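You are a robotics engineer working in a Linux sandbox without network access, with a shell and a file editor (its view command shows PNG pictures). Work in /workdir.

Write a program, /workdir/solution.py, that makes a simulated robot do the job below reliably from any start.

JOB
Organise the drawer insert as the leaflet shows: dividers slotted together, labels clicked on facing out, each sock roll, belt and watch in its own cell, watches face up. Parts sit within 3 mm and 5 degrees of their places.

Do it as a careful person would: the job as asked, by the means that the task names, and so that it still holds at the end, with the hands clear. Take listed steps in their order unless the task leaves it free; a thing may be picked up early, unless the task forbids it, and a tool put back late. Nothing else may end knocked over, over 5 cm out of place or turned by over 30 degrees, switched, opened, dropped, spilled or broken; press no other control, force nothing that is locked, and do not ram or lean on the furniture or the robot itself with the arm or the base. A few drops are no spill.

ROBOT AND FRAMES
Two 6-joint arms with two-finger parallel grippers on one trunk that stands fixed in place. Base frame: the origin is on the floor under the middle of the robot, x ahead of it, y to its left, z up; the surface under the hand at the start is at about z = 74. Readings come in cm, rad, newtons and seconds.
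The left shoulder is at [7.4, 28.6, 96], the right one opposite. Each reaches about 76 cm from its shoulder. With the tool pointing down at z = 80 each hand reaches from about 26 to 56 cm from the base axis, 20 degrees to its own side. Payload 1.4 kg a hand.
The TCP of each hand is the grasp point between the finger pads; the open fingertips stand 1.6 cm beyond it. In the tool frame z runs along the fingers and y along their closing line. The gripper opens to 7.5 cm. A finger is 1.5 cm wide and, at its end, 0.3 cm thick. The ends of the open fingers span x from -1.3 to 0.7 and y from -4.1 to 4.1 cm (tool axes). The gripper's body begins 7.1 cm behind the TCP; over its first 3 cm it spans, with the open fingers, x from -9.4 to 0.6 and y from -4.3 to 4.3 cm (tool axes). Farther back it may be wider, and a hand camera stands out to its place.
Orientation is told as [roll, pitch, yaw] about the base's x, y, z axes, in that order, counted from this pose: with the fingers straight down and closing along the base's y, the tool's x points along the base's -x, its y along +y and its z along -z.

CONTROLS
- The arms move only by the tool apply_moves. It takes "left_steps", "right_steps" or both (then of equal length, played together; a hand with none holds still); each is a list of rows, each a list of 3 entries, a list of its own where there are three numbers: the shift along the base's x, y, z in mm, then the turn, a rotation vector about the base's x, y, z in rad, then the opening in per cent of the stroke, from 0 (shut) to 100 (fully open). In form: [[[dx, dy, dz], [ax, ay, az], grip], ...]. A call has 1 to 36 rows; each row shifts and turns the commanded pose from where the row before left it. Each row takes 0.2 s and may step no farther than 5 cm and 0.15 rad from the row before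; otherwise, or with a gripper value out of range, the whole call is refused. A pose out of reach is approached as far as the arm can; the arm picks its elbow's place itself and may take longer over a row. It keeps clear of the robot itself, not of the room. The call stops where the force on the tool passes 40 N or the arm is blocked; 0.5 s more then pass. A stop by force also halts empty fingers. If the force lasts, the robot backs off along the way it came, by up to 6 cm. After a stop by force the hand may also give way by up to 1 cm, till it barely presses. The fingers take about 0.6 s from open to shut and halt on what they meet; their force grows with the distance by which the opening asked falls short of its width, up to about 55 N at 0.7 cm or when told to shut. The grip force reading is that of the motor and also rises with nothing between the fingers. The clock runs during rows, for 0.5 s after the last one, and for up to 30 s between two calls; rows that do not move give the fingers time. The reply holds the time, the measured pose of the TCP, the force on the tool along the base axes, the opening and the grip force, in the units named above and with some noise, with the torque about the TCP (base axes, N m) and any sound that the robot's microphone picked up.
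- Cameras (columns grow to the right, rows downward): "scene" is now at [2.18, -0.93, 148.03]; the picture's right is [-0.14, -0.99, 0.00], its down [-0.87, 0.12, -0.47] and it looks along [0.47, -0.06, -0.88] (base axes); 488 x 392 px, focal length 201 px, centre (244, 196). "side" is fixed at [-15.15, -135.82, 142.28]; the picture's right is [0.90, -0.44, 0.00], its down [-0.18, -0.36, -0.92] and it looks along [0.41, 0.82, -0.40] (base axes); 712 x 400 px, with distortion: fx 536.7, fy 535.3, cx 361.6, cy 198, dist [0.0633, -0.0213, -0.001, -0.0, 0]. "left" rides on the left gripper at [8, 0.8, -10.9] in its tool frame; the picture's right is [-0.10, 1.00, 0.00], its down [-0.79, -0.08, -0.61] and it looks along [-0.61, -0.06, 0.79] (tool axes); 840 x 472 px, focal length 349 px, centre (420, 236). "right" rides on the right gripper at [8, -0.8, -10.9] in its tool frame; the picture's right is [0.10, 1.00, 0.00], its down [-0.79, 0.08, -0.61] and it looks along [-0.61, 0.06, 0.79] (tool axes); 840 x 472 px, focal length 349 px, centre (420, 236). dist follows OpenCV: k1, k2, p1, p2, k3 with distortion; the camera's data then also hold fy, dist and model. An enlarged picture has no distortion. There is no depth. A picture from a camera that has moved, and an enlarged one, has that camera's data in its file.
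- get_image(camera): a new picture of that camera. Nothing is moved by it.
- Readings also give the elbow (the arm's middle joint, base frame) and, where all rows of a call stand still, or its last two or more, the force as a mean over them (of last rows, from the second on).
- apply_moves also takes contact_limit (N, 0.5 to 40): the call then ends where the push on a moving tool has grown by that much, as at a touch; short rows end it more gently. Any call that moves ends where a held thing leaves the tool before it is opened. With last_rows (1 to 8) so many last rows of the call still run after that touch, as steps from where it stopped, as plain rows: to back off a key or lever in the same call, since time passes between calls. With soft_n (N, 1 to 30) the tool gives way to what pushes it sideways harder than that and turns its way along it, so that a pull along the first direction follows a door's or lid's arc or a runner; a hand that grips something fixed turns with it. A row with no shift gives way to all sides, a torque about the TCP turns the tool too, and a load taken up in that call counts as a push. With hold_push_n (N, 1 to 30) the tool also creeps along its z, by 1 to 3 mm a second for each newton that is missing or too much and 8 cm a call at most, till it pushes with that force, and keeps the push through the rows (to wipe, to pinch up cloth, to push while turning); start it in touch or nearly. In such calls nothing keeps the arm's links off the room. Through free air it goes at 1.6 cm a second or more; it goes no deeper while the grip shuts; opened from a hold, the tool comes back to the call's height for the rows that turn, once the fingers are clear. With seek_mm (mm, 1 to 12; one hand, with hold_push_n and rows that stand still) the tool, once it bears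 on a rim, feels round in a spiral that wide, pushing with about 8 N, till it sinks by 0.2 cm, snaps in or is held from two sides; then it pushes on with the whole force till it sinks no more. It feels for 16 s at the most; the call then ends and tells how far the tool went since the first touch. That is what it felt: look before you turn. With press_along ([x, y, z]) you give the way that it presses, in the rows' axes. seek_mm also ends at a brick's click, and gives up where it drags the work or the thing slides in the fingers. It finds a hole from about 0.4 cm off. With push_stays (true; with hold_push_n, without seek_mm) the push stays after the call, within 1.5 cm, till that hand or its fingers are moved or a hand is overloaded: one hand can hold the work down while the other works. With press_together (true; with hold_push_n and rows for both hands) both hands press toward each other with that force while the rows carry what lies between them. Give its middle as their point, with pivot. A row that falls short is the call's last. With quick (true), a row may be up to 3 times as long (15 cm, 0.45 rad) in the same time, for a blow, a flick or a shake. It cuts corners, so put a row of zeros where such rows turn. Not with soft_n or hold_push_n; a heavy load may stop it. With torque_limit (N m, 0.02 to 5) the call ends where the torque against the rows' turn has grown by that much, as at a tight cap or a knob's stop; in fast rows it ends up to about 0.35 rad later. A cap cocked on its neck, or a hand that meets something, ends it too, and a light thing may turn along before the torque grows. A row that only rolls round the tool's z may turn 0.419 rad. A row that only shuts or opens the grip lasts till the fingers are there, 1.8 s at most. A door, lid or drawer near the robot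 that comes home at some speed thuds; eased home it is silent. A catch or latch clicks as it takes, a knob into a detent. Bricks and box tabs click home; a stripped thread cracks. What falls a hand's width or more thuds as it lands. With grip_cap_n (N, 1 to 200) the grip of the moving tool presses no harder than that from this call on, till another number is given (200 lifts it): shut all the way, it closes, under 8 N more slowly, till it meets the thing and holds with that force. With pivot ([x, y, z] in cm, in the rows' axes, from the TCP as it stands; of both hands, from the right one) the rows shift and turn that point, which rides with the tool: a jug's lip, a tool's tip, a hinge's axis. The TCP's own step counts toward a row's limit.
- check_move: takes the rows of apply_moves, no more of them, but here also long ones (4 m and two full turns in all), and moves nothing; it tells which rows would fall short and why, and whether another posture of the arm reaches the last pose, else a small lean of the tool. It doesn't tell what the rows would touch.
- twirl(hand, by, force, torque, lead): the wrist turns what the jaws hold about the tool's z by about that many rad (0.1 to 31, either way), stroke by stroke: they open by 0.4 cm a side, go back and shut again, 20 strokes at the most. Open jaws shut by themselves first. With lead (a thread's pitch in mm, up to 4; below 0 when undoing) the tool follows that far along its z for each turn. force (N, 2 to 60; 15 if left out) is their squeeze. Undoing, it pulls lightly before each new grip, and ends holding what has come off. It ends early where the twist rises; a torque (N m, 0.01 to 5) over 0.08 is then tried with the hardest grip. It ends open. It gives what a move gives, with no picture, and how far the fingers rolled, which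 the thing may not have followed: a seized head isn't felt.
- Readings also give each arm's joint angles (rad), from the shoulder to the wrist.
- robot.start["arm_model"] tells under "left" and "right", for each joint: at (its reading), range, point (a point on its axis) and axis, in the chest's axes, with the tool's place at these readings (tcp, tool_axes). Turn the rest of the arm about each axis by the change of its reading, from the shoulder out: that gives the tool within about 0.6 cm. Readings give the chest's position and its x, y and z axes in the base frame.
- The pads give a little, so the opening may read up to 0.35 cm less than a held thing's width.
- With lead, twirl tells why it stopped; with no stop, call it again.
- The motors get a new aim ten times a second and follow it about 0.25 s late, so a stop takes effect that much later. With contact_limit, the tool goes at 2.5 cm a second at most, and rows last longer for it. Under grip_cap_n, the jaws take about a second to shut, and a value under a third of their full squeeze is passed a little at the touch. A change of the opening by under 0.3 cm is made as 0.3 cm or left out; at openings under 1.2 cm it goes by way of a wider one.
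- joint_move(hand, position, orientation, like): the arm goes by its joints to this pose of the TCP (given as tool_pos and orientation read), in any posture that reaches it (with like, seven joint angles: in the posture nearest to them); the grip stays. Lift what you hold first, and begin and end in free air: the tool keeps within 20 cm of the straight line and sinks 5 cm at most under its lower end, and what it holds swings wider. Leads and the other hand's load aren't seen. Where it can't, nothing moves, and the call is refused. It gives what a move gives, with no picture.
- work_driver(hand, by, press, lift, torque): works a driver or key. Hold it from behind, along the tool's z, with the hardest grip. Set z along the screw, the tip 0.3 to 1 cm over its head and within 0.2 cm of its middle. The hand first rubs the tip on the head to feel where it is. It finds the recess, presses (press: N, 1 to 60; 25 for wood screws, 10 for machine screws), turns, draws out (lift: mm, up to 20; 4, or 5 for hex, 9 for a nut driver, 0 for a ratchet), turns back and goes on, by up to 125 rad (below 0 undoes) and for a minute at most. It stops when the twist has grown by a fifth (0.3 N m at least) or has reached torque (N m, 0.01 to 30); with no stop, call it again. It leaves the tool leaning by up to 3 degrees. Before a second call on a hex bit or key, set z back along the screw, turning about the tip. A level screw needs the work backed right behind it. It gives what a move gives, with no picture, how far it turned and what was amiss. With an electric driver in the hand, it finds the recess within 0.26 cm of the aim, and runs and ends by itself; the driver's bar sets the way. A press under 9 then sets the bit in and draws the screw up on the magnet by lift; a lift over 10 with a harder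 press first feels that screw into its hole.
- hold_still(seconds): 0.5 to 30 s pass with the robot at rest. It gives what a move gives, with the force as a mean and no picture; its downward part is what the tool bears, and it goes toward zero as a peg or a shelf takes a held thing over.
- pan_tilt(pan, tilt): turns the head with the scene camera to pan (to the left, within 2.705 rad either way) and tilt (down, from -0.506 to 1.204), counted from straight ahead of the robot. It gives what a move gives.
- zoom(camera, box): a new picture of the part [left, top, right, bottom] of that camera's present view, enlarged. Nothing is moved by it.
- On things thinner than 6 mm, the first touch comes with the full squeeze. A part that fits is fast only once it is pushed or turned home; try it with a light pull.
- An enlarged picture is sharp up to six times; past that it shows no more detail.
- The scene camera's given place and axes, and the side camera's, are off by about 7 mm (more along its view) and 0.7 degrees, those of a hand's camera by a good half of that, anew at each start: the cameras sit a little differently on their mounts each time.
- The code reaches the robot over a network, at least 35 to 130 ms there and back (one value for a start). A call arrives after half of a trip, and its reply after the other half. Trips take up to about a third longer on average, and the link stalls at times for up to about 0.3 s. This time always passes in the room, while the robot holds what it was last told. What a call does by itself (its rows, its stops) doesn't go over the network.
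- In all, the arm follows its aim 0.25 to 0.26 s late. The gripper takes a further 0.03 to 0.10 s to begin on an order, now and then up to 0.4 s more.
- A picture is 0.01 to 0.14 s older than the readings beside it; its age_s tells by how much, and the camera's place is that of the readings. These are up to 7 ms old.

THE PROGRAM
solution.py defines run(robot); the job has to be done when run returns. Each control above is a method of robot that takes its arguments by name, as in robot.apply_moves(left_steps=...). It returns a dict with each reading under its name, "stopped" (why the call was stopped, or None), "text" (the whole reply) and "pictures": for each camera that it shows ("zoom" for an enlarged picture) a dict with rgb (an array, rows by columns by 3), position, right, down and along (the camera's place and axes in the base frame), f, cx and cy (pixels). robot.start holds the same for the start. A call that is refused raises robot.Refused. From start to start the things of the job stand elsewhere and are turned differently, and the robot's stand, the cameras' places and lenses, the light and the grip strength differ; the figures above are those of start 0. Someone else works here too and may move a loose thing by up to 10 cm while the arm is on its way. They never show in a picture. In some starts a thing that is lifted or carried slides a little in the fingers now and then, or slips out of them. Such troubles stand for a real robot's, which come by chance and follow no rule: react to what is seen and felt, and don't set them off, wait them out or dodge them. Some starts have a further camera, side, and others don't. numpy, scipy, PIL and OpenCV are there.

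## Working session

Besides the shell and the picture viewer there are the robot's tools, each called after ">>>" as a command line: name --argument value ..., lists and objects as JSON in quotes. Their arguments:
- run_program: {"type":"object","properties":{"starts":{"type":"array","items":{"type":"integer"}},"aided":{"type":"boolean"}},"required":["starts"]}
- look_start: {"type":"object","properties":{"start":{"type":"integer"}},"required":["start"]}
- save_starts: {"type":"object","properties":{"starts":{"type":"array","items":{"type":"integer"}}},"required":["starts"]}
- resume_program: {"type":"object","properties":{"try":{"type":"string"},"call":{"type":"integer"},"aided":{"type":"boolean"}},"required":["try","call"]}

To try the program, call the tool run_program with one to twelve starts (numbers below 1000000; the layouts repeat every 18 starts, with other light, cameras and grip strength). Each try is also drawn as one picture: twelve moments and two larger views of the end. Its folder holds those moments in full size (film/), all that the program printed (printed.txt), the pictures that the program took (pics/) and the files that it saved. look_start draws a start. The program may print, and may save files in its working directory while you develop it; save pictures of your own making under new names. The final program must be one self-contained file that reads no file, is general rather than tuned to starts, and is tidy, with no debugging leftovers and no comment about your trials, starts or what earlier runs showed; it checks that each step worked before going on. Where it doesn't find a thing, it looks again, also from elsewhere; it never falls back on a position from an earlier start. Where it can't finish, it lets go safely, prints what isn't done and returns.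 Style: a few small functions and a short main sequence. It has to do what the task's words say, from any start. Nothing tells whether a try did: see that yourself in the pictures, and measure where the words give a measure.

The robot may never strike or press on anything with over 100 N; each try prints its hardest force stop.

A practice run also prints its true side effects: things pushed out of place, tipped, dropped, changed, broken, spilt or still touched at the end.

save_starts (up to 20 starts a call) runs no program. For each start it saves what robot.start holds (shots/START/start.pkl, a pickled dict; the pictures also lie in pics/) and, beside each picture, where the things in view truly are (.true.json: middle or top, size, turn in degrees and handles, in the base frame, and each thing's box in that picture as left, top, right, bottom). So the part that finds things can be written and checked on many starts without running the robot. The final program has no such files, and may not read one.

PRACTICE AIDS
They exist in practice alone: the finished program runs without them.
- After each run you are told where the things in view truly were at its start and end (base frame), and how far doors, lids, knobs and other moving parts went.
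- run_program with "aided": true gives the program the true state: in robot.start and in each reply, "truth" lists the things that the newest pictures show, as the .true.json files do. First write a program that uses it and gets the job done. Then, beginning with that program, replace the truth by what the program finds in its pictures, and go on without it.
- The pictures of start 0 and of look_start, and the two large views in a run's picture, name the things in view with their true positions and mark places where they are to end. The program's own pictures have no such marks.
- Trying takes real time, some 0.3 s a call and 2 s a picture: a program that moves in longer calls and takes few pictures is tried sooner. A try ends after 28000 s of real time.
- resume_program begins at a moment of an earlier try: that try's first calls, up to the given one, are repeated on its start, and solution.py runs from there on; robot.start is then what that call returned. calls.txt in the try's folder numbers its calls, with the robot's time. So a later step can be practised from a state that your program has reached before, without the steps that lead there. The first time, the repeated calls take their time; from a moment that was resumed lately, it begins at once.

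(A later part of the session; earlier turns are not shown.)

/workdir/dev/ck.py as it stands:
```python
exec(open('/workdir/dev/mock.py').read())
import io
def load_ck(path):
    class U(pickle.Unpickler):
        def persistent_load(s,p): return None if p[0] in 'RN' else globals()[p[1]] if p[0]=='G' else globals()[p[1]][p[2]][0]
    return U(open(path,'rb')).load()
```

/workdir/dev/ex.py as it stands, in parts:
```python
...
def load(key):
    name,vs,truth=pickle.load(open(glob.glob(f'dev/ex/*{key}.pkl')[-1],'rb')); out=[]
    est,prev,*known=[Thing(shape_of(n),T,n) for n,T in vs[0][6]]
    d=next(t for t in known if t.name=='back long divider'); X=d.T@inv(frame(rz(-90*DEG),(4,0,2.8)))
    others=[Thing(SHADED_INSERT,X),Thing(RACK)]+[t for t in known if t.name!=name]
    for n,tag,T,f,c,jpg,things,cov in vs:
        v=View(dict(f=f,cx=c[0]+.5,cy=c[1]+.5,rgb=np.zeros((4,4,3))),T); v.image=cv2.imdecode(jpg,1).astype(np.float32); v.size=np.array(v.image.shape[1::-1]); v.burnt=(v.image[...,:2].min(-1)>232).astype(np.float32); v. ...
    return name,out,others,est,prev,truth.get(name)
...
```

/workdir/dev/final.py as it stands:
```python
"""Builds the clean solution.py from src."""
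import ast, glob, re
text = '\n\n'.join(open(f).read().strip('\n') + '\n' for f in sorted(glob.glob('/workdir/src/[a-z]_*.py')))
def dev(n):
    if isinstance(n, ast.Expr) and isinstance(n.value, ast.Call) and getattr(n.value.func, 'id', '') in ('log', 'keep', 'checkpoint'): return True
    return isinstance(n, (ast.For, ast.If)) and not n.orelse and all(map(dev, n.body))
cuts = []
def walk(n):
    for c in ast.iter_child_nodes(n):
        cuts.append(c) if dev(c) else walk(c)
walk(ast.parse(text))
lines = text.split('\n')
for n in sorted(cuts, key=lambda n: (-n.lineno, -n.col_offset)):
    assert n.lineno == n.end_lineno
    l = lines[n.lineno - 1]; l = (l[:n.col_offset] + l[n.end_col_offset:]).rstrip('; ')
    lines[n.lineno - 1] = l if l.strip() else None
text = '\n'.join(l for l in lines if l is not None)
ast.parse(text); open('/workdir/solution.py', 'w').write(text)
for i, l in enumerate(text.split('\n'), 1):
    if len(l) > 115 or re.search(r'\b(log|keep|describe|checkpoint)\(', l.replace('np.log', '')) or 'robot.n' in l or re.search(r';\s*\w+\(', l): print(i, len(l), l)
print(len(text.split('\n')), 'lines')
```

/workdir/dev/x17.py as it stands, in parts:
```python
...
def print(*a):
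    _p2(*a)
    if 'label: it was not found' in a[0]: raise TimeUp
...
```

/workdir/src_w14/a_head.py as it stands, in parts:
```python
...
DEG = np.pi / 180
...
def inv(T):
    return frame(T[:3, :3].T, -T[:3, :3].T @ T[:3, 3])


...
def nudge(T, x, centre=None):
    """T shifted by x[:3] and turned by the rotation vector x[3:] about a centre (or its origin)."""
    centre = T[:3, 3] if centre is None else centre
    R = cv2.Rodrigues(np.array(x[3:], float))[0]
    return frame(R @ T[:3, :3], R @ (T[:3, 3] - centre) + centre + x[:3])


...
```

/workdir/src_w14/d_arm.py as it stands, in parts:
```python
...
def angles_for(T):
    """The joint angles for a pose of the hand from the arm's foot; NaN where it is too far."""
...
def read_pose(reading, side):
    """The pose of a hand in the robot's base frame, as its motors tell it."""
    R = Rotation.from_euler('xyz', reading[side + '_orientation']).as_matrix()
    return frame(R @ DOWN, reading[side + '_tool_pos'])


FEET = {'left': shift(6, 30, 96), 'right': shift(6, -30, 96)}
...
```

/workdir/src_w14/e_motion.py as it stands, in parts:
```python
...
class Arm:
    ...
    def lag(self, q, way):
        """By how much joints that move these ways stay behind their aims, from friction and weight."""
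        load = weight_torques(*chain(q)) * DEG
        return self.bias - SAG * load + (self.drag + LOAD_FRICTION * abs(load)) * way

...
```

```bash
cd /workdir && sed -n 1,12p src/d_arm.py; grep -n "def weight_torques" -A8 src/d_arm.py; cat > dev/j1.py <<'E'
exec(open('/workdir/dev/ck.py').read())
run,ck,side,a,b_=sys.argv[1],sys.argv[2],sys.argv[3],int(sys.argv[4]),int(sys.argv[5])
f=glob.glob(f'runs/{run}/ck_{ck}_*')[0]; b=load_ck(f); arm=getattr(b,side); print('drag',arm.drag/DEG,'bias',arm.bias/DEG)
cmd=arm.command
for n,name,kw,r in pickle.load(open(f'runs/{run}/calls.pkl','rb')):
    if n<=int(ck) or n>b_: continue
    if side+'_steps' in kw:
        for row in kw[side+'_steps']: cmd=nudge(cmd,np.r_[np.array(row[0])/10,row[1]])
        q=angles_for(inv(FEET[side])@read_pose(r,side)); aim=angles_for(cmd)
        if n>=a: print(n,'q',(q/DEG)[:5],'aim-q',((aim-q)/DEG)[:5],'band',[(np.round((arm.lag(q,-1)-arm.bias)[j]/DEG,2).item(),np.round((arm.lag(q,1)-arm.bias)[j]/DEG,2).item()) for j in (1,2)] if n==a else '')
E
python dev/j1.py 051_start181 1256 right 1264 1275;  python dev/j1.py 051_start181 1256 right 1299 1311 | tail -13
```

```text
# ---------------------------------------------------------------- the arms

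DOWN = np.diag([-1.0, 1, -1])
UPPER_ARM, FOREARM, WRIST, HAND = 26.4, np.array([24.5, 0, 6]), 7.4, np.array([-4.4, 0, -16.63])
JOINT_LOW = np.array([-2.4, -1.2, 0.58, -1.46, -1.45, -1.97])
JOINT_HIGH = np.array([2.4, 1.9, 2.9, 1.46, 1.45, 1.97])
TUCKED = np.array([0.1, 1.7, 1.1])       # shoulder, elbow and wrist that hold the hand high and near
STIFFNESS = np.array([80, 80, 80, 10, 10, 10])                 # N m per rad
SAG = np.array([0, 0.02, 0.025, 0.15, 0.25, 0])                # degrees per N m of the arm's own weight
LOAD_FRICTION = np.array([0, 0.045, 0, 0, 0.04, 0])


50:def weight_torques(T, points, axes):
51-    """About what each joint bears of the arm's own weight (N m)."""
52-    middles = np.vstack([(points[:-1] + points[1:]) / 2, apply(T, [-3.5, 0, -9])])
53-    masses = np.triu(np.tile([0, 1.4, 1.0, 0.4, 0.4, 0.9], (6, 1)))
54-    lever = masses @ middles - masses.sum(1)[:, None] * points
55-    return 0.098 * (lever[:, 0] * axes[:, 1] - lever[:, 1] * axes[:, 0])
56-
57-
58-USUAL = np.array([0, 0.5, 1.4, np.pi - 1.9, 0, 0])
drag [0.42 0.75 0.64 0.57 0.5  1.11] bias [ 0.26 -0.29  0.2  -0.07 -0.11 -0.38]
1264 q [-1.04 61.67 52.66 43.44 28.48] aim-q [ 0.44 -2.16  2.42 -1.73 -0.51] band [(-1.64, 1.09), (-0.78, 0.49)]
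1265 q [-0.87 61.85 52.19 43.94 28.9 ] aim-q [ 0.53 -2.3   2.94 -2.28  0.11] band 
1266 q [-0.93 61.91 51.55 43.96 28.98] aim-q [ 0.58 -2.46  3.68 -2.39 -0.78] band 
1267 q [-0.88 61.8  52.18 43.36 28.68] aim-q [ 0.53 -2.38  3.1  -1.84 -0.49] band 
1268 q [-0.85 63.74 53.95 41.01 28.71] aim-q [ 0.52 -0.37  2.42 -1.71 -0.53] band 
1269 q [-0.85 63.58 53.63 41.1  28.63] aim-q [ 0.51 -3.05  2.75 -1.81 -0.44] band 
1270 q [-0.85 63.65 53.51 41.15 28.63] aim-q [ 0.51 -3.19  2.94 -1.92 -0.44] band 
1271 q [-0.85 63.65 53.51 41.15 28.63] aim-q [ 0.51 -3.23  2.95 -1.96 -0.44] band 
1272 q [-0.86 63.68 53.43 41.2  28.63] aim-q [ 0.52 -3.3   3.04 -2.03 -0.45] band 
1273 q [-0.88 63.73 53.3  41.35 28.68] aim-q [ 0.54 -3.39  3.22 -2.23 -0.5 ] band 
1274 q [-0.85 63.57 53.64 40.   28.65] aim-q [ 0.51 -2.23  3.63 -2.59 -0.47] band 
1275 q [-0.85 63.42 54.35 39.26 28.66] aim-q [ 0.51 -2.08  2.92 -1.85 -0.48] band 
1299 q [-0.95 63.56 51.05 42.57 28.4 ] aim-q [ 0.53 -2.86  3.55 -2.61 -0.91] band [(-1.65, 1.1), (-0.78, 0.49)]
1300 q [-0.93 65.74 52.13 41.67 28.06] aim-q [ 0.5  -0.65  2.48 -1.72 -0.58] band 
1301 q [-0.93 65.15 51.81 42.21 28.73] aim-q [ 0.51 -3.39  2.76 -2.18 -0.19] band 
1302 q [-0.98 64.86 51.98 41.97 28.28] aim-q [ 0.57 -3.14  2.66 -2.06 -0.84] band 
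1303 q [-0.9  65.03 51.64 42.21 28.33] aim-q [ 0.49 -3.35  3.02 -2.3  -0.9 ] band 
1304 q [-0.86 64.86 51.72 42.16 28.15] aim-q [ 0.43 -3.22  2.97 -2.3  -0.71] band 
1305 q [-1.24 64.36 52.27 41.27 28.61] aim-q [-0.06 -2.77  2.5  -1.46 -0.01] band 
1306 q [-1.34 66.95 51.65 40.99 28.47] aim-q [ 0.04 -0.8   3.79 -2.69 -0.77] band 
1307 q [-1.07 66.24 52.07 40.6  28.23] aim-q [ 0.28 -3.66  3.42 -2.34 -0.63] band 
1308 q [-1.04 65.6  52.18 40.36 28.22] aim-q [ 0.48 -3.05  3.31 -2.12 -0.62] band 
1309 q [-1.09 65.41 52.53 40.18 28.16] aim-q [ 0.61 -2.89  3.03 -1.99 -0.55] band 
1310 q [-1.03 65.16 52.55 40.1  28.93] aim-q [ 0.52 -2.6   3.   -1.88 -0.27] band 
1311 q [-0.98 65.18 52.2  40.82 28.4 ] aim-q [ 0.5  -2.61  3.34 -2.57 -0.8 ] band 
```

```bash
cd /workdir && python dev/final.py && python dev/unused.py; wc -l solution.py; grep -n "log(\|print(" solution.py | head -80
```

```text
2284 lines
long fit 35
long plan_move 37
long bring 33
long slot_divider 41
hang_label 1853 {'bench'}
click_label 1858 {'bench'}
unused def run
slack 1424 {'T'}
stops 1428 {'bench'}
refuges 1431 {'bench'}
vantage 1435 {'arm'}
colour_test 1439 {'others', 'views'}
slack 1787 {'T'}
goals 1796 {'bench'}
goals 1906 {'bench'}
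review 1980 {'bench', 'arm'}
review 2186 {'bench', 'arm'}
undefined set()
2283 solution.py
342:    return depth, np.log(colour + 12), index
440:        seen = [(view, np.log(cv2.GaussianBlur(view.image, (0, 0), flank / 2) + 12),
481:    return np.log(np.add(colour, 12.0)) @ np.array([[1, 3, 0], [1, -3, -3], [1, 0, 3]]) / 3
804:    offsets, shade = mesh(*[np.arange(-0.36, 0.37, 0.03)] * 2), np.log(view.image.mean(-1) + 12)
1661:        print(f'{part.name}: {trouble}; trying again')
1725:                print(f'{part.name}: no way was found to bring it from where it lies to its place')
1731:            print(f'{part.name}: {trouble}')
2241:        print(f'{trouble}; trying again')
2280:        print(f'Stopping: {trouble}')
2283:    print('Not done: ' + ', '.join(missing) if missing else 'The drawer insert is organised.')
```

```bash
cd /workdir && cat dev/final.py; ls; ls runs 2>/dev/null | tail -5
```

```text
"""Builds the clean solution.py from src."""
import ast, glob, re
text = '\n\n'.join(open(f).read().strip('\n') + '\n' for f in sorted(glob.glob('/workdir/src/[a-z]_*.py')))
def dev(n):
    if isinstance(n, ast.Expr) and isinstance(n.value, ast.Call) and getattr(n.value.func, 'id', '') in ('log', 'keep', 'checkpoint'): return True
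    return isinstance(n, (ast.For, ast.If)) and not n.orelse and all(map(dev, n.body))
cuts = []
def walk(n):
    for c in ast.iter_child_nodes(n):
        cuts.append(c) if dev(c) else walk(c)
walk(ast.parse(text))
lines = text.split('\n')
for n in sorted(cuts, key=lambda n: (-n.lineno, -n.col_offset)):
    assert n.lineno == n.end_lineno
    l = lines[n.lineno - 1]; l = (l[:n.col_offset] + l[n.end_col_offset:]).rstrip('; ')
    lines[n.lineno - 1] = l if l.strip() else None
text = '\n'.join(l for l in lines if l is not None)
ast.parse(text); open('/workdir/solution.py', 'w').write(text)
for i, l in enumerate(text.split('\n'), 1):
    if len(l) > 115 or re.search(r'\b(log|keep|describe|checkpoint)\(', l.replace('np.log', '')) or 'robot.n' in l or re.search(r';\s*\w+\(', l): print(i, len(l), l)
print(len(text.split('\n')), 'lines')
dev
final_v1.py
final_v2.py
final_v3.py
pics
runs
shots
solution.py
src
src_w10
src_w11
src_w12
src_w13
src_w14
src_w6
src_w7
src_w8
src_w9
start0
051_start192
051_start195
051_start196
052_start180
053_start180
```

```bash
cd /workdir && cp solution.py final_v4.py && sed -n 795,830p solution.py
```

```text
        middle, T = Thing(shape).middle(), best.T
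        for turn, flip in itertools.product((0, 90, 180, 270), (0, 180)):
            best = consider(T @ frame(ry(turn * DEG) @ rz(flip * DEG), middle) @ shift(*-middle), 1)
    return best, best.merit - max([0] + [f.merit for f in fits if norm(gap(f.T, best.T)[3:]) > 0.5])


def centre_coil(view, T, pitch=0.35):
    """A belt's pose, centred on the spiral of its grooves where they show; its outline is lopsided."""
    radius, angle = mesh(np.arange(1.0, 2.3, 0.07), np.arange(0, 360, 6) * DEG).T
    offsets, shade = mesh(*[np.arange(-0.36, 0.37, 0.03)] * 2), np.log(view.image.mean(-1) + 12)
    top = np.insert(offsets[:, None] + radius[:, None] * np.c_[np.cos(angle), np.sin(angle)], 2, 3, axis=-1)
    grooves = sample(shade - cv2.GaussianBlur(shade, (0, 0), 2), view.pixel(apply(T, top))).clip(-0.05, 0.05)
    spirals = np.exp(1j * (2 * np.pi * radius[:, None] / pitch + np.outer(angle, (1, -1))))
    likeness = abs(grooves @ spirals).max(1) / (norm(grooves) * np.sqrt(len(radius)) + 1e-6)
    return T @ shift(*offsets[likeness.argmax()]) if likeness.max() > 0.35 else T


# ---------------------------------------------------------------- the arms

DOWN = np.diag([-1.0, 1, -1])
UPPER_ARM, FOREARM, WRIST, HAND = 26.4, np.array([24.5, 0, 6]), 7.4, np.array([-4.4, 0, -16.63])
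JOINT_LOW = np.array([-2.4, -1.2, 0.58, -1.46, -1.45, -1.97])
JOINT_HIGH = np.array([2.4, 1.9, 2.9, 1.46, 1.45, 1.97])
TUCKED = np.array([0.1, 1.7, 1.1])       # shoulder, elbow and wrist that hold the hand high and near
STIFFNESS = np.array([80, 80, 80, 10, 10, 10])                 # N m per rad
SAG = np.array([0, 0.02, 0.025, 0.15, 0.25, 0])                # degrees per N m of the arm's own weight
LOAD_FRICTION = np.array([0, 0.045, 0, 0, 0.04, 0])


def hand_pose(p, yaw=0.0, pitch=0.0, roll=0.0):
    """A pose of the hand; it points down at first, and a pitch leans it the way it faces."""
    return frame(rz(yaw) @ ry(-pitch) @ rx(roll) @ DOWN, p)


def chain(q):
    """The pose of the hand from the arm's foot, and a point on and the axis of each joint."""
```

>>> run_program --starts '[189,190,191,193,194,197,198,199,200,201,202,203]'

```text
start 189: the program ran to its end; ended at 2887 s after 1250 calls; force stops 0; side effects: none; picture: runs/054_start189/film.png
truly, at the start (base frame, cm): drawer insert middle [40.5, 6.0, 78.0], turned -90.0 degrees; long divider middle [42.5, 26.5, 76.8], turned 0.0 degrees; long divider middle [42.5, 30.3, 76.8], turned 0.0 degrees; short divider middle [42.5, 34.1, 76.8], turned 0.0 degrees; short divider middle [42.5, 37.9, 76.8], turned 0.0 degrees; short divider middle [42.5, 41.7, 76.8], turned 0.0 degrees; sock roll middle [46.9, -16.0, 77.2], turned -96.0 degrees; sock roll middle [29.5, -24.8, 77.2], turned -90.0 degrees; sock roll middle [46.9, -33.6, 77.2], turned -84.0 degrees; sock roll middle [38.2, -16.0, 77.2], turned -96.0 degrees; sock roll middle [48.2, -41.6, 76.4], turned 169.0 degrees; sock roll middle [39.5, -39.4, 76.9], turned -109.0 degrees; coiled belt middle [58.8, -43.0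, 75.5], turned 5.0 degrees; coiled belt middle [31.0, -16.0, 76.3], turned -85.0 degrees; coiled belt middle [38.2, -24.8, 76.3], turned 130.0 degrees; padded watch middle [56.3, -32.4, 77.0], turned 89.0 degrees
truly, at the end (base frame, cm): drawer insert middle [40.5, 6.0, 78.0], turned -90.0 degrees; long divider middle [44.5, 6.0, 77.6], turned -90.0 degrees; long divider middle [36.5, 6.0, 77.6], turned -90.0 degrees; short divider middle [40.5, -1.5, 77.6], turned 0.0 degrees; short divider middle [40.5, 6.0, 77.6], turned 0.0 degrees; short divider middle [40.5, 13.5, 77.6], turned 0.0 degrees; sock roll middle [48.6, 17.2, 78.0], turned -91.0 degrees; sock roll middle [40.4, 17.2, 78.0], turned -91.0 degrees; sock roll middle [32.5, 17.3, 78.0], turned 90.0 degrees; sock roll middle [48.6, 9.8, 78.0], turned -91.0 degrees; sock roll middle [40.5, 9.8, 78.0], turned -91.0 degrees; sock roll middle [32.6, 9.9, 78.0], turned 91.0 degrees; coiled belt middle [48.6, 2.3, 77.1], turned 50.0 degrees; coiled belt middle [40.5, 2.4, 77.1], turned 5.0 degrees; coiled belt middle [32.5, 2.3, 77.1], turned 130.0 degrees; padded watch middle [48.5, -5.3, 77.8], turned 88.0 degrees
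white sock: it is not where it was
The drawer insert is organised.

start 190: the program ran to its end; ended at 2216 s after 971 calls; force stops 0; side effects: none; picture: runs/054_start190/film.png
truly, at the start (base frame, cm): drawer insert middle [40.5, 1.0, 78.0], turned -90.0 degrees; long divider middle [42.5, 21.5, 76.8], turned 0.0 degrees; long divider middle [42.5, 25.3, 76.8], turned 0.0 degrees; short divider middle [42.5, 29.1, 76.8], turned 0.0 degrees; short divider middle [42.5, 32.9, 76.8], turned 0.0 degrees; short divider middle [42.5, 36.7, 76.8], turned 0.0 degrees; sock roll middle [46.9, -21.0, 77.2], turned -96.0 degrees; sock roll middle [29.5, -29.8, 77.2], turned -90.0 degrees; sock roll middle [46.9, -38.6, 77.2], turned -84.0 degrees; sock roll middle [38.2, -21.0, 77.2], turned -96.0 degrees; sock roll middle [54.7, -30.8, 77.2], turned -33.0 degrees; sock roll middle [38.2, -38.6, 77.2], turned -84.0 degrees; coiled belt middle [57.2, -41.8, 76.3], turned 132.0 degrees; coiled belt middle [30.5, -20.7, 76.3], turned -7.0 degrees; coiled belt middle [38.2, -29.8, 76.3], turned 130.0 degrees; padded watch middle [55.6, -21.0, 77.0], turned -90.0 degrees
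truly, at the end (base frame, cm): drawer insert middle [40.5, 1.0, 78.0], turned -90.0 degrees; long divider middle [44.5, 1.0, 77.6], turned -90.0 degrees; long divider middle [36.5, 1.1, 77.6], turned -90.0 degrees; short divider middle [40.5, -6.4, 77.6], turned 0.0 degrees; short divider middle [40.5, 1.0, 77.6], turned 0.0 degrees; short divider middle [40.5, 8.5, 77.6], turned 0.0 degrees; sock roll middle [48.5, 12.3, 78.0], turned -90.0 degrees; sock roll middle [40.5, 12.3, 78.0], turned -90.0 degrees; sock roll middle [32.4, 12.3, 78.0], turned 90.0 degrees; sock roll middle [48.6, 4.8, 78.0], turned -90.0 degrees; sock roll middle [40.4, 4.8, 78.0], turned 89.0 degrees; sock roll middle [32.5, 4.7, 78.0], turned 90.0 degrees; coiled belt middle [48.6, -2.9, 77.1], turned -154.0 degrees; coiled belt middle [40.5, -2.5, 77.1], turned 83.0 degrees; coiled belt middle [32.6, -2.7, 77.1], turned -125.0 degrees; padded watch middle [48.4, -10.2, 77.8], turned -90.0 degrees
The drawer insert is organised.

start 191: the program ran to its end; ended at 2850 s after 1257 calls; force stops 0; side effects: none; picture: runs/054_start191/film.png
truly, at the start (base frame, cm): drawer insert middle [45.5, 6.0, 78.0], turned -90.0 degrees; long divider middle [47.5, 26.5, 76.8], turned 0.0 degrees; long divider middle [47.5, 30.3, 76.8], turned 0.0 degrees; short divider middle [47.5, 34.1, 76.8], turned 0.0 degrees; short divider middle [47.5, 37.9, 76.8], turned 0.0 degrees; short divider middle [47.5, 41.7, 76.8], turned 0.0 degrees; sock roll middle [51.9, -16.0, 77.2], turned -96.0 degrees; sock roll middle [34.5, -24.8, 77.2], turned -90.0 degrees; sock roll middle [51.9, -33.6, 77.2], turned -84.0 degrees; sock roll middle [43.2, -16.0, 77.2], turned -96.0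 degrees; sock roll middle [59.5, -31.2, 77.2], turned -106.0 degrees; sock roll middle [43.2, -33.6, 77.2], turned -84.0 degrees; coiled belt middle [61.9, -42.4, 75.5], turned 108.0 degrees; coiled belt middle [34.5, -16.0, 76.3], turned 20.0 degrees; coiled belt middle [43.2, -24.8, 76.3], turned 130.0 degrees; padded watch middle [59.8, -18.8, 77.0], turned 15.0 degrees
truly, at the end (base frame, cm): drawer insert middle [45.5, 6.1, 78.0], turned -90.0 degrees; long divider middle [49.5, 6.1, 77.6], turned -90.0 degrees; long divider middle [41.5, 6.1, 77.6], turned -90.0 degrees; short divider middle [45.5, -1.4, 77.6], turned 0.0 degrees; short divider middle [45.5, 6.1, 77.6], turned 0.0 degrees; short divider middle [45.5, 13.6, 77.6], turned 0.0 degrees; sock roll middle [53.5, 17.4, 78.0], turned -91.0 degrees; sock roll middle [45.5, 17.2, 78.0], turned -91.0 degrees; sock roll middle [37.7, 17.4, 78.0], turned 89.0 degrees; sock roll middle [53.5, 9.8, 78.0], turned -91.0 degrees; sock roll middle [45.5, 10.0, 78.0], turned -89.0 degrees; sock roll middle [37.5, 9.8, 78.0], turned 90.0 degrees; coiled belt middle [53.6, 2.3, 77.1], turned 122.0 degrees; coiled belt middle [45.6, 2.3, 77.1], turned -11.0 degrees; coiled belt middle [37.6, 2.4, 77.1], turned 69.0 degrees; padded watch middle [53.5, -5.2, 77.8], turned 90.0 degrees
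The drawer insert is organised.

start 193: the program ran to its end; ended at 2570 s after 1141 calls; force stops 0; side effects: none; picture: runs/054_start193/film.png
truly, at the start (base frame, cm): drawer insert middle [45.5, 11.0, 78.0], turned -90.0 degrees; long divider middle [47.5, 31.5, 76.8], turned 0.0 degrees; long divider middle [47.5, 35.3, 76.8], turned 0.0 degrees; short divider middle [47.5, 39.1, 76.8], turned 0.0 degrees; short divider middle [47.5, 42.9, 76.8], turned 0.0 degrees; short divider middle [47.5, 46.7, 76.8], turned 0.0 degrees; sock roll middle [51.9, -11.0, 77.2], turned -96.0 degrees; sock roll middle [34.5, -19.8, 77.2], turned -90.0 degrees; sock roll middle [51.9, -28.6, 77.2], turned -84.0 degrees; sock roll middle [43.2, -11.0, 77.2], turned -96.0 degrees; sock roll middle [60.6, -19.8, 77.2], turned -90.0 degrees; sock roll middle [43.6, -30.3, 77.2], turned -58.0 degrees; coiled belt middle [62.8, -32.3, 76.3], turned -76.0 degrees; coiled belt middle [34.5, -11.0, 76.3], turned 20.0 degrees; coiled belt middle [43.2, -19.8, 76.3], turned 130.0 degrees; padded watch middle [60.6, -11.0, 77.0], turned -90.0 degrees
truly, at the end (base frame, cm): drawer insert middle [45.5, 11.0, 78.0], turned -90.0 degrees; long divider middle [49.5, 11.1, 77.6], turned -90.0 degrees; long divider middle [41.5, 11.1, 77.6], turned -90.0 degrees; short divider middle [45.5, 3.5, 77.6], turned 0.0 degrees; short divider middle [45.5, 11.0, 77.6], turned 0.0 degrees; short divider middle [45.5, 18.6, 77.6], turned 0.0 degrees; sock roll middle [53.5, 22.2, 78.0], turned -91.0 degrees; sock roll middle [45.7, 22.3, 78.0], turned -90.0 degrees; sock roll middle [37.6, 22.3, 78.0], turned -91.0 degrees; sock roll middle [53.4, 14.8, 78.0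], turned -91.0 degrees; sock roll middle [45.5, 14.7, 78.0], turned -91.0 degrees; sock roll middle [37.5, 14.7, 78.0], turned 90.0 degrees; coiled belt middle [53.6, 7.3, 77.1], turned -76.0 degrees; coiled belt middle [45.6, 7.2, 77.1], turned 65.0 degrees; coiled belt middle [37.5, 7.2, 77.1], turned -170.0 degrees; padded watch middle [53.3, -0.2, 77.8], turned -88.0 degrees
gold watch: it is not where it was
blue watch: it is not where it was
blue watch: it is not where it was
The drawer insert is organised.

start 194: the program ran to its end; ended at 2772 s after 1208 calls; force stops 0; side effects: none; picture: runs/054_start194/film.png
truly, at the start (base frame, cm): drawer insert middle [45.5, 6.0, 78.0], turned -90.0 degrees; long divider middle [47.5, 26.5, 76.8], turned 0.0 degrees; long divider middle [47.5, 30.3, 76.8], turned 0.0 degrees; short divider middle [47.5, 34.1, 76.8], turned 0.0 degrees; short divider middle [47.5, 37.9, 76.8], turned 0.0 degrees; short divider middle [47.5, 41.7, 76.8], turned 0.0 degrees; sock roll middle [51.9, -16.0, 77.2], turned -96.0 degrees; sock roll middle [34.5, -24.8, 77.2], turned -90.0 degrees; sock roll middle [51.9, -33.6, 77.2], turned -84.0 degrees; sock roll middle [43.2, -16.0, 77.2], turned -96.0 degrees; sock roll middle [60.1, -19.6, 77.2], turned -54.0 degrees; sock roll middle [40.5, -34.5, 77.2], turned 7.0 degrees; coiled belt middle [60.6, -33.6, 76.3], turned -90.0 degrees; coiled belt middle [34.5, -16.0, 76.3], turned 20.0 degrees; coiled belt middle [43.2, -24.8, 76.3], turned 130.0 degrees; padded watch middle [55.6, -43.5, 76.2], turned 174.0 degrees
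truly, at the end (base frame, cm): drawer insert middle [45.5, 6.0, 78.0], turned -90.0 degrees; long divider middle [49.5, 6.0, 77.6], turned -90.0 degrees; long divider middle [41.5, 6.0, 77.6], turned -90.0 degrees; short divider middle [45.5, -1.5, 77.6], turned 0.0 degrees; short divider middle [45.5, 6.0, 77.6], turned 0.0 degrees; short divider middle [45.5, 13.5, 77.6], turned 0.0 degrees; sock roll middle [53.5, 17.3, 78.0], turned 90.0 degrees; sock roll middle [45.4, 17.3, 78.0], turned -91.0 degrees; sock roll middle [37.7, 17.3, 78.0], turned 93.0 degrees; sock roll middle [53.5, 9.9, 78.0], turned -92.0 degrees; sock roll middle [45.4, 9.7, 78.0], turned -89.0 degrees; sock roll middle [37.4, 9.7, 78.0], turned 91.0 degrees; coiled belt middle [53.6, 2.1, 77.1], turned 1.0 degrees; coiled belt middle [45.5, 2.1, 77.1], turned 65.0 degrees; coiled belt middle [37.6, 2.2, 77.1], turned -116.0 degrees; padded watch middle [53.5, -5.2, 77.8], turned -89.0 degrees
pink sock: a pose is out of reach of the left arm
cream belt: it is not where it was
The drawer insert is organised.

start 197: the program ran to its end; ended at 3075 s after 1369 calls; force stops 0; side effects: none; picture: runs/054_start197/film.png
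truly, at the start (base frame, cm): drawer insert middle [45.5, -4.0, 78.0], turned -90.0 degrees; long divider middle [47.5, 16.5, 76.8], turned 0.0 degrees; long divider middle [47.5, 20.3, 76.8], turned 0.0 degrees; short divider middle [47.5, 24.1, 76.8], turned 0.0 degrees; short divider middle [47.5, 27.9, 76.8], turned 0.0 degrees; short divider middle [47.5, 31.7, 76.8], turned 0.0 degrees; sock roll middle [51.1, -24.6, 77.2], turned 173.0 degrees; sock roll middle [32.4, -37.2, 77.2], turned 23.0 degrees; sock roll middle [51.9, -43.6, 77.2], turned -84.0 degrees; sock roll middle [43.2, -26.0, 77.2], turned -96.0 degrees; sock roll middle [62.2, -30.0, 77.2], turned -38.0 degrees; sock roll middle [43.2, -43.6, 77.2], turned -84.0 degrees; coiled belt middle [61.8, -53.8, 75.5], turned -55.0 degrees; coiled belt middle [34.5, -26.0, 76.3], turned 20.0 degrees; coiled belt middle [43.2, -34.8, 76.3], turned 130.0 degrees; padded watch middle [62.8, -22.1, 77.0], turned 2.0 degrees
truly, at the end (base frame, cm): drawer insert middle [45.5, -3.9, 78.0], turned -90.0 degrees; long divider middle [49.5, -3.9, 77.6], turned -90.0 degrees; long divider middle [41.5, -3.9, 77.6], turned -90.0 degrees; short divider middle [45.5, -11.4, 77.6], turned 0.0 degrees; short divider middle [45.5, -3.9, 77.6], turned 0.0 degrees; short divider middle [45.5, 3.6, 77.6], turned 0.0 degrees; sock roll middle [53.5, 7.3, 78.0], turned 90.0 degrees; sock roll middle [45.6, 7.3, 78.0], turned 90.0 degrees; sock roll middle [36.7, 7.3, 78.0], turned 94.0 degrees; sock roll middle [53.4, -0.2, 78.0], turned -90.0 degrees; sock roll middle [45.5, -0.2, 78.0], turned -89.0 degrees; sock roll middle [37.5, -0.2, 78.0], turned 90.0 degrees; coiled belt middle [53.7, -7.7, 77.1], turned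 -100.0 degrees; coiled belt middle [45.6, -7.6, 77.1], turned 5.0 degrees; coiled belt middle [37.5, -7.7, 77.1], turned -80.0 degrees; padded watch middle [53.5, -15.2, 77.8], turned 90.0 degrees
black sock: no way was found to bring it from where it lies to its place
black sock: no way was found to bring it from where it lies to its place
black sock: no way was found to bring it from where it lies to its place
Not done: black sock

start 198: the program ran to its end; ended at 2422 s after 1091 calls; force stops 0; side effects: none; picture: runs/054_start198/film.png
truly, at the start (base frame, cm): drawer insert middle [35.5, -4.0, 78.0], turned -90.0 degrees; long divider middle [37.5, 16.5, 76.8], turned 0.0 degrees; long divider middle [37.5, 20.3, 76.8], turned 0.0 degrees; short divider middle [37.5, 24.1, 76.8], turned 0.0 degrees; short divider middle [37.5, 27.9, 76.8], turned 0.0 degrees; short divider middle [37.5, 31.7, 76.8], turned 0.0 degrees; sock roll middle [41.9, -26.0, 77.2], turned -96.0 degrees; sock roll middle [24.5, -34.8, 77.2], turned -90.0 degrees; sock roll middle [41.9, -43.6, 77.2], turned -84.0 degrees; sock roll middle [33.2, -26.0, 77.2], turned -96.0 degrees; sock roll middle [50.6, -30.6, 77.2], turned 127.0 degrees; sock roll middle [33.8, -45.8, 77.2], turned -98.0 degrees; coiled belt middle [50.6, -43.6, 76.3], turned -90.0 degrees; coiled belt middle [24.5, -26.0, 76.3], turned 20.0 degrees; coiled belt middle [33.2, -34.8, 76.3], turned 130.0 degrees; padded watch middle [53.0, -53.6, 76.2], turned 159.0 degrees
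truly, at the end (base frame, cm): drawer insert middle [35.5, -3.9, 78.0], turned -90.0 degrees; long divider middle [39.5, -3.9, 77.6], turned -90.0 degrees; long divider middle [31.5, -3.9, 77.6], turned -90.0 degrees; short divider middle [35.5, -11.3, 77.6], turned 0.0 degrees; short divider middle [35.5, -3.8, 77.6], turned 0.0 degrees; short divider middle [35.5, 3.7, 77.6], turned 0.0 degrees; sock roll middle [43.6, 7.5, 78.0], turned -90.0 degrees; sock roll middle [35.4, 7.4, 78.0], turned 89.0 degrees; sock roll middle [27.5, 7.4, 78.0], turned 89.0 degrees; sock roll middle [43.5, -0.1, 78.0], turned -90.0 degrees; sock roll middle [35.5, -0.1, 78.0], turned -90.0 degrees; sock roll middle [27.5, 0.1, 78.0], turned 89.0 degrees; coiled belt middle [43.5, -7.5, 77.1], turned 120.0 degrees; coiled belt middle [35.4, -7.6, 77.1], turned 169.0 degrees; coiled belt middle [27.5, -7.7, 77.1], turned -170.0 degrees; padded watch middle [43.3, -15.0, 77.8], turned -89.0 degrees
grey sock: it has shifted too far in the fingers
The drawer insert is organised.

start 199: the program ran to its end; ended at 3111 s after 1505 calls; force stops 0; side effects: none; picture: runs/054_start199/film.png
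truly, at the start (base frame, cm): drawer insert middle [45.9, -4.0, 78.0], turned -91.0 degrees; long divider middle [48.2, 16.4, 76.8], turned -1.0 degrees; long divider middle [48.2, 20.2, 76.8], turned -1.0 degrees; short divider middle [48.3, 24.0, 76.8], turned -1.0 degrees; short divider middle [48.4, 27.8, 76.8], turned -1.0 degrees; short divider middle [48.4, 31.6, 76.8], turned -1.0 degrees; sock roll middle [51.9, -26.1, 77.2], turned -97.0 degrees; sock roll middle [34.4, -34.7, 77.2], turned -91.0 degrees; sock roll middle [51.7, -43.7, 77.2], turned -85.0 degrees; sock roll middle [43.2, -26.0, 77.2], turned -97.0 degrees; sock roll middle [60.5, -35.1, 77.2], turned -91.0 degrees; sock roll middle [43.0, -43.6, 77.2], turned -85.0 degrees; coiled belt middle [60.6, -48.8, 76.2], turned 144.0 degrees; coiled belt middle [34.5, -25.9, 76.3], turned 19.0 degrees; coiled belt middle [43.1, -34.8, 76.3], turned 129.0 degrees; padded watch middle [62.1, -25.4, 77.0], turned 55.0 degrees
truly, at the end (base frame, cm): drawer insert middle [45.9, -4.0, 78.0], turned -91.0 degrees; long divider middle [49.9, -4.1, 77.6], turned -91.0 degrees; long divider middle [41.9, -3.9, 77.6], turned -91.0 degrees; short divider middle [45.7, -11.5, 77.6], turned -1.0 degrees; short divider middle [45.9, -4.0, 77.6], turned -1.0 degrees; short divider middle [46.0, 3.5, 77.6], turned -1.0 degrees; sock roll middle [54.0, 7.2, 78.0], turned -91.0 degrees; sock roll middle [46.1, 7.3, 78.0], turned -91.0 degrees; sock roll middle [38.1, 7.3, 78.0], turned 89.0 degrees; sock roll middle [54.0, -0.4, 78.0], turned -91.0 degrees; sock roll middle [46.0, -0.2, 78.0], turned -90.0 degrees; sock roll middle [38.0, -0.1, 78.0], turned 88.0 degrees; coiled belt middle [53.8, -7.8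, 77.1], turned 154.0 degrees; coiled belt middle [45.9, -7.7, 77.1], turned 79.0 degrees; coiled belt middle [37.7, -7.6, 77.1], turned 129.0 degrees; padded watch middle [53.8, -15.3, 77.8], turned 88.0 degrees
pink label: the left arm stopped: stopped in row 3 (left hand): the held thing left the tool; the commanded pose is now the measured one
yellow label: it does not go over the wall; trying again
yellow label: it does not go over the wall; trying again
yellow label: it does not go over the wall; trying again
yellow label: it does not go over the wall
white sock: it is not where it was
black belt: the fingers do not get down beside it
red watch: it is not where it was
The drawer insert is organised.

start 200: the program ran to its end; ended at 2544 s after 1120 calls; force stops 0; side effects: none; picture: runs/054_start200/film.png
truly, at the start (base frame, cm): drawer insert middle [40.5, 1.0, 78.0], turned -90.0 degrees; long divider middle [42.5, 21.5, 76.8], turned 0.0 degrees; long divider middle [42.5, 25.3, 76.8], turned 0.0 degrees; short divider middle [42.5, 29.1, 76.8], turned 0.0 degrees; short divider middle [42.5, 32.9, 76.8], turned 0.0 degrees; short divider middle [42.5, 36.7, 76.8], turned 0.0 degrees; sock roll middle [46.9, -21.0, 77.2], turned -96.0 degrees; sock roll middle [26.2, -30.8, 77.2], turned 58.0 degrees; sock roll middle [46.9, -38.6, 77.2], turned -84.0 degrees; sock roll middle [38.2, -21.0, 77.2], turned -96.0 degrees; sock roll middle [56.5, -28.2, 77.2], turned 8.0 degrees; sock roll middle [38.2, -38.6, 77.2], turned -84.0 degrees; coiled belt middle [55.6, -38.6, 76.3], turned -90.0 degrees; coiled belt middle [29.5, -21.0, 76.3], turned 20.0 degrees; coiled belt middle [39.8, -31.1, 76.3], turned 2.0 degrees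; padded watch middle [55.6, -21.0, 77.0], turned -90.0 degrees
truly, at the end (base frame, cm): drawer insert middle [40.5, 1.1, 78.0], turned -90.0 degrees; long divider middle [44.5, 1.0, 77.6], turned -90.0 degrees; long divider middle [36.5, 1.1, 77.6], turned -90.0 degrees; short divider middle [40.5, -6.4, 77.6], turned 0.0 degrees; short divider middle [40.5, 1.1, 77.6], turned 0.0 degrees; short divider middle [40.5, 8.6, 77.6], turned 0.0 degrees; sock roll middle [48.4, 12.3, 78.0], turned -88.0 degrees; sock roll middle [40.4, 12.3, 78.0], turned -90.0 degrees; sock roll middle [32.5, 12.2, 78.0], turned 90.0 degrees; sock roll middle [48.6, 4.7, 78.0], turned -89.0 degrees; sock roll middle [40.4, 4.8, 78.0], turned 90.0 degrees; sock roll middle [32.6, 4.7, 78.0], turned 91.0 degrees; coiled belt middle [48.5, -2.6, 77.1], turned 46.0 degrees; coiled belt middle [40.6, -2.7, 77.1], turned 125.0 degrees; coiled belt middle [32.5, -2.6, 77.1], turned 151.0 degrees; padded watch middle [48.4, -10.2, 77.8], turned -89.0 degrees
The drawer insert is organised.

start 201: the program ran to its end; ended at 2445 s after 1101 calls; force stops 0; side effects: none; picture: runs/054_start201/film.png
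truly, at the start (base frame, cm): drawer insert middle [40.5, 6.0, 78.0], turned -90.0 degrees; long divider middle [42.5, 26.5, 76.8], turned 0.0 degrees; long divider middle [42.5, 30.3, 76.8], turned 0.0 degrees; short divider middle [42.5, 34.1, 76.8], turned 0.0 degrees; short divider middle [42.5, 37.9, 76.8], turned 0.0 degrees; short divider middle [42.5, 41.7, 76.8], turned 0.0 degrees; sock roll middle [46.9, -16.0, 77.2], turned -96.0 degrees; sock roll middle [29.5, -24.8, 77.2], turned -90.0 degrees; sock roll middle [46.9, -33.6, 77.2], turned -84.0 degrees; sock roll middle [38.2, -16.0, 77.2], turned -96.0 degrees; sock roll middle [57.2, -15.0, 77.2], turned 93.0 degrees; sock roll middle [35.3, -32.9, 77.2], turned -136.0 degrees; coiled belt middle [57.2, -30.1, 76.3], turned 128.0 degrees; coiled belt middle [29.5, -16.0, 76.3], turned 20.0 degrees; coiled belt middle [36.9, -24.4, 76.3], turned -96.0 degrees; padded watch middle [55.0, -43.7, 76.2], turned -172.0 degrees
truly, at the end (base frame, cm): drawer insert middle [40.5, 6.1, 78.0], turned -90.0 degrees; long divider middle [44.5, 6.1, 77.6], turned -90.0 degrees; long divider middle [36.5, 6.2, 77.6], turned -90.0 degrees; short divider middle [40.5, -1.4, 77.6], turned 0.0 degrees; short divider middle [40.5, 6.2, 77.6], turned 0.0 degrees; short divider middle [40.6, 13.7, 77.6], turned 0.0 degrees; sock roll middle [48.6, 17.3, 78.0], turned -91.0 degrees; sock roll middle [40.6, 17.3, 78.0], turned -91.0 degrees; sock roll middle [32.6, 17.4, 78.0], turned 90.0 degrees; sock roll middle [48.6, 9.8, 78.0], turned -92.0 degrees; sock roll middle [40.6, 9.9, 78.0], turned 90.0 degrees; sock roll middle [32.5, 9.8, 78.0], turned -89.0 degrees; coiled belt middle [48.4, 2.3, 77.1], turned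 157.0 degrees; coiled belt middle [40.5, 2.4, 77.1], turned 110.0 degrees; coiled belt middle [32.6, 2.3, 77.1], turned 24.0 degrees; padded watch middle [48.5, -5.1, 77.8], turned -90.0 degrees
white sock: it is not where it was
The drawer insert is organised.

start 202: the program ran to its end; ended at 2680 s after 1220 calls; force stops 0; side effects: none; picture: runs/054_start202/film.png
truly, at the start (base frame, cm): drawer insert middle [40.5, 6.0, 78.0], turned -90.0 degrees; long divider middle [42.5, 26.5, 76.8], turned 0.0 degrees; long divider middle [42.5, 30.3, 76.8], turned 0.0 degrees; short divider middle [42.5, 34.1, 76.8], turned 0.0 degrees; short divider middle [42.5, 37.9, 76.8], turned 0.0 degrees; short divider middle [42.5, 41.7, 76.8], turned 0.0 degrees; sock roll middle [46.9, -16.0, 77.2], turned -96.0 degrees; sock roll middle [29.5, -24.8, 77.2], turned -90.0 degrees; sock roll middle [46.9, -33.6, 77.2], turned -84.0 degrees; sock roll middle [39.9, -16.1, 77.2], turned 2.0 degrees; sock roll middle [55.1, -27.4, 77.2], turned -70.0 degrees; sock roll middle [38.0, -35.1, 77.2], turned -96.0 degrees; coiled belt middle [51.4, -43.6, 75.5], turned -136.0 degrees; coiled belt middle [29.5, -16.0, 76.3], turned 20.0 degrees; coiled belt middle [38.2, -24.8, 76.3], turned 130.0 degrees; padded watch middle [56.0, -18.5, 77.0], turned -48.0 degrees
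truly, at the end (base frame, cm): drawer insert middle [40.5, 6.1, 78.0], turned -90.0 degrees; long divider middle [44.5, 6.0, 77.6], turned -90.0 degrees; long divider middle [36.5, 6.1, 77.6], turned -90.0 degrees; short divider middle [40.5, -1.4, 77.6], turned 0.0 degrees; short divider middle [40.5, 6.0, 77.6], turned 0.0 degrees; short divider middle [40.5, 13.6, 77.6], turned 0.0 degrees; sock roll middle [48.4, 17.3, 78.0], turned -93.0 degrees; sock roll middle [40.5, 17.4, 78.0], turned -90.0 degrees; sock roll middle [32.5, 17.4, 78.0], turned 89.0 degrees; sock roll middle [48.5, 9.8, 78.0], turned -91.0 degrees; sock roll middle [40.5, 9.8, 78.0], turned 89.0 degrees; sock roll middle [32.5, 9.9, 78.0], turned 91.0 degrees; coiled belt middle [48.5, 2.2, 77.1], turned -1.0 degrees; coiled belt middle [40.5, 2.3, 77.1], turned 95.0 degrees; coiled belt middle [32.5, 2.3, 77.1], turned -96.0 degrees; padded watch middle [48.5, -5.2, 77.8], turned 89.0 degrees
The drawer insert is organised.

start 203: the program ran to its end; ended at 2721 s after 1184 calls; force stops 0; side effects: none; picture: runs/054_start203/film.png
truly, at the start (base frame, cm): drawer insert middle [45.5, 11.0, 78.0], turned -90.0 degrees; long divider middle [47.5, 31.5, 76.8], turned 0.0 degrees; long divider middle [47.5, 35.3, 76.8], turned 0.0 degrees; short divider middle [47.5, 39.1, 76.8], turned 0.0 degrees; short divider middle [47.5, 42.9, 76.8], turned 0.0 degrees; short divider middle [47.5, 46.7, 76.8], turned 0.0 degrees; sock roll middle [51.9, -11.0, 77.2], turned -96.0 degrees; sock roll middle [31.5, -20.2, 77.2], turned -99.0 degrees; sock roll middle [51.9, -28.6, 77.2], turned -84.0 degrees; sock roll middle [43.2, -11.0, 77.2], turned -96.0 degrees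; sock roll middle [52.9, -37.8, 76.4], turned 26.0 degrees; sock roll middle [43.2, -28.6, 77.2], turned -84.0 degrees; coiled belt middle [59.4, -22.9, 76.3], turned 72.0 degrees; coiled belt middle [33.0, -11.8, 76.3], turned 78.0 degrees; coiled belt middle [43.2, -19.8, 76.3], turned 130.0 degrees; padded watch middle [63.1, -9.2, 77.0], turned 120.0 degrees
truly, at the end (base frame, cm): drawer insert middle [45.5, 11.0, 78.0], turned -90.0 degrees; long divider middle [49.5, 11.0, 77.6], turned -90.0 degrees; long divider middle [41.5, 11.0, 77.6], turned -90.0 degrees; short divider middle [45.5, 3.5, 77.6], turned 0.0 degrees; short divider middle [45.5, 11.0, 77.6], turned 0.0 degrees; short divider middle [45.5, 18.5, 77.6], turned 0.0 degrees; sock roll middle [53.6, 22.4, 78.0], turned -90.0 degrees; sock roll middle [45.4, 22.2, 78.0], turned -90.0 degrees; sock roll middle [37.6, 22.2, 78.0], turned 91.0 degrees; sock roll middle [53.6, 14.8, 78.0], turned -91.0 degrees; sock roll middle [45.5, 14.8, 78.0], turned 89.0 degrees; sock roll middle [37.5, 14.7, 78.0], turned -90.0 degrees; coiled belt middle [53.4, 7.3, 77.1], turned 177.0 degrees; coiled belt middle [45.6, 7.2, 77.1], turned -72.0 degrees; coiled belt middle [37.6, 7.2, 77.1], turned 55.0 degrees; padded watch middle [53.7, -0.4, 77.8], turned 93.0 degrees
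The drawer insert is organised.
```

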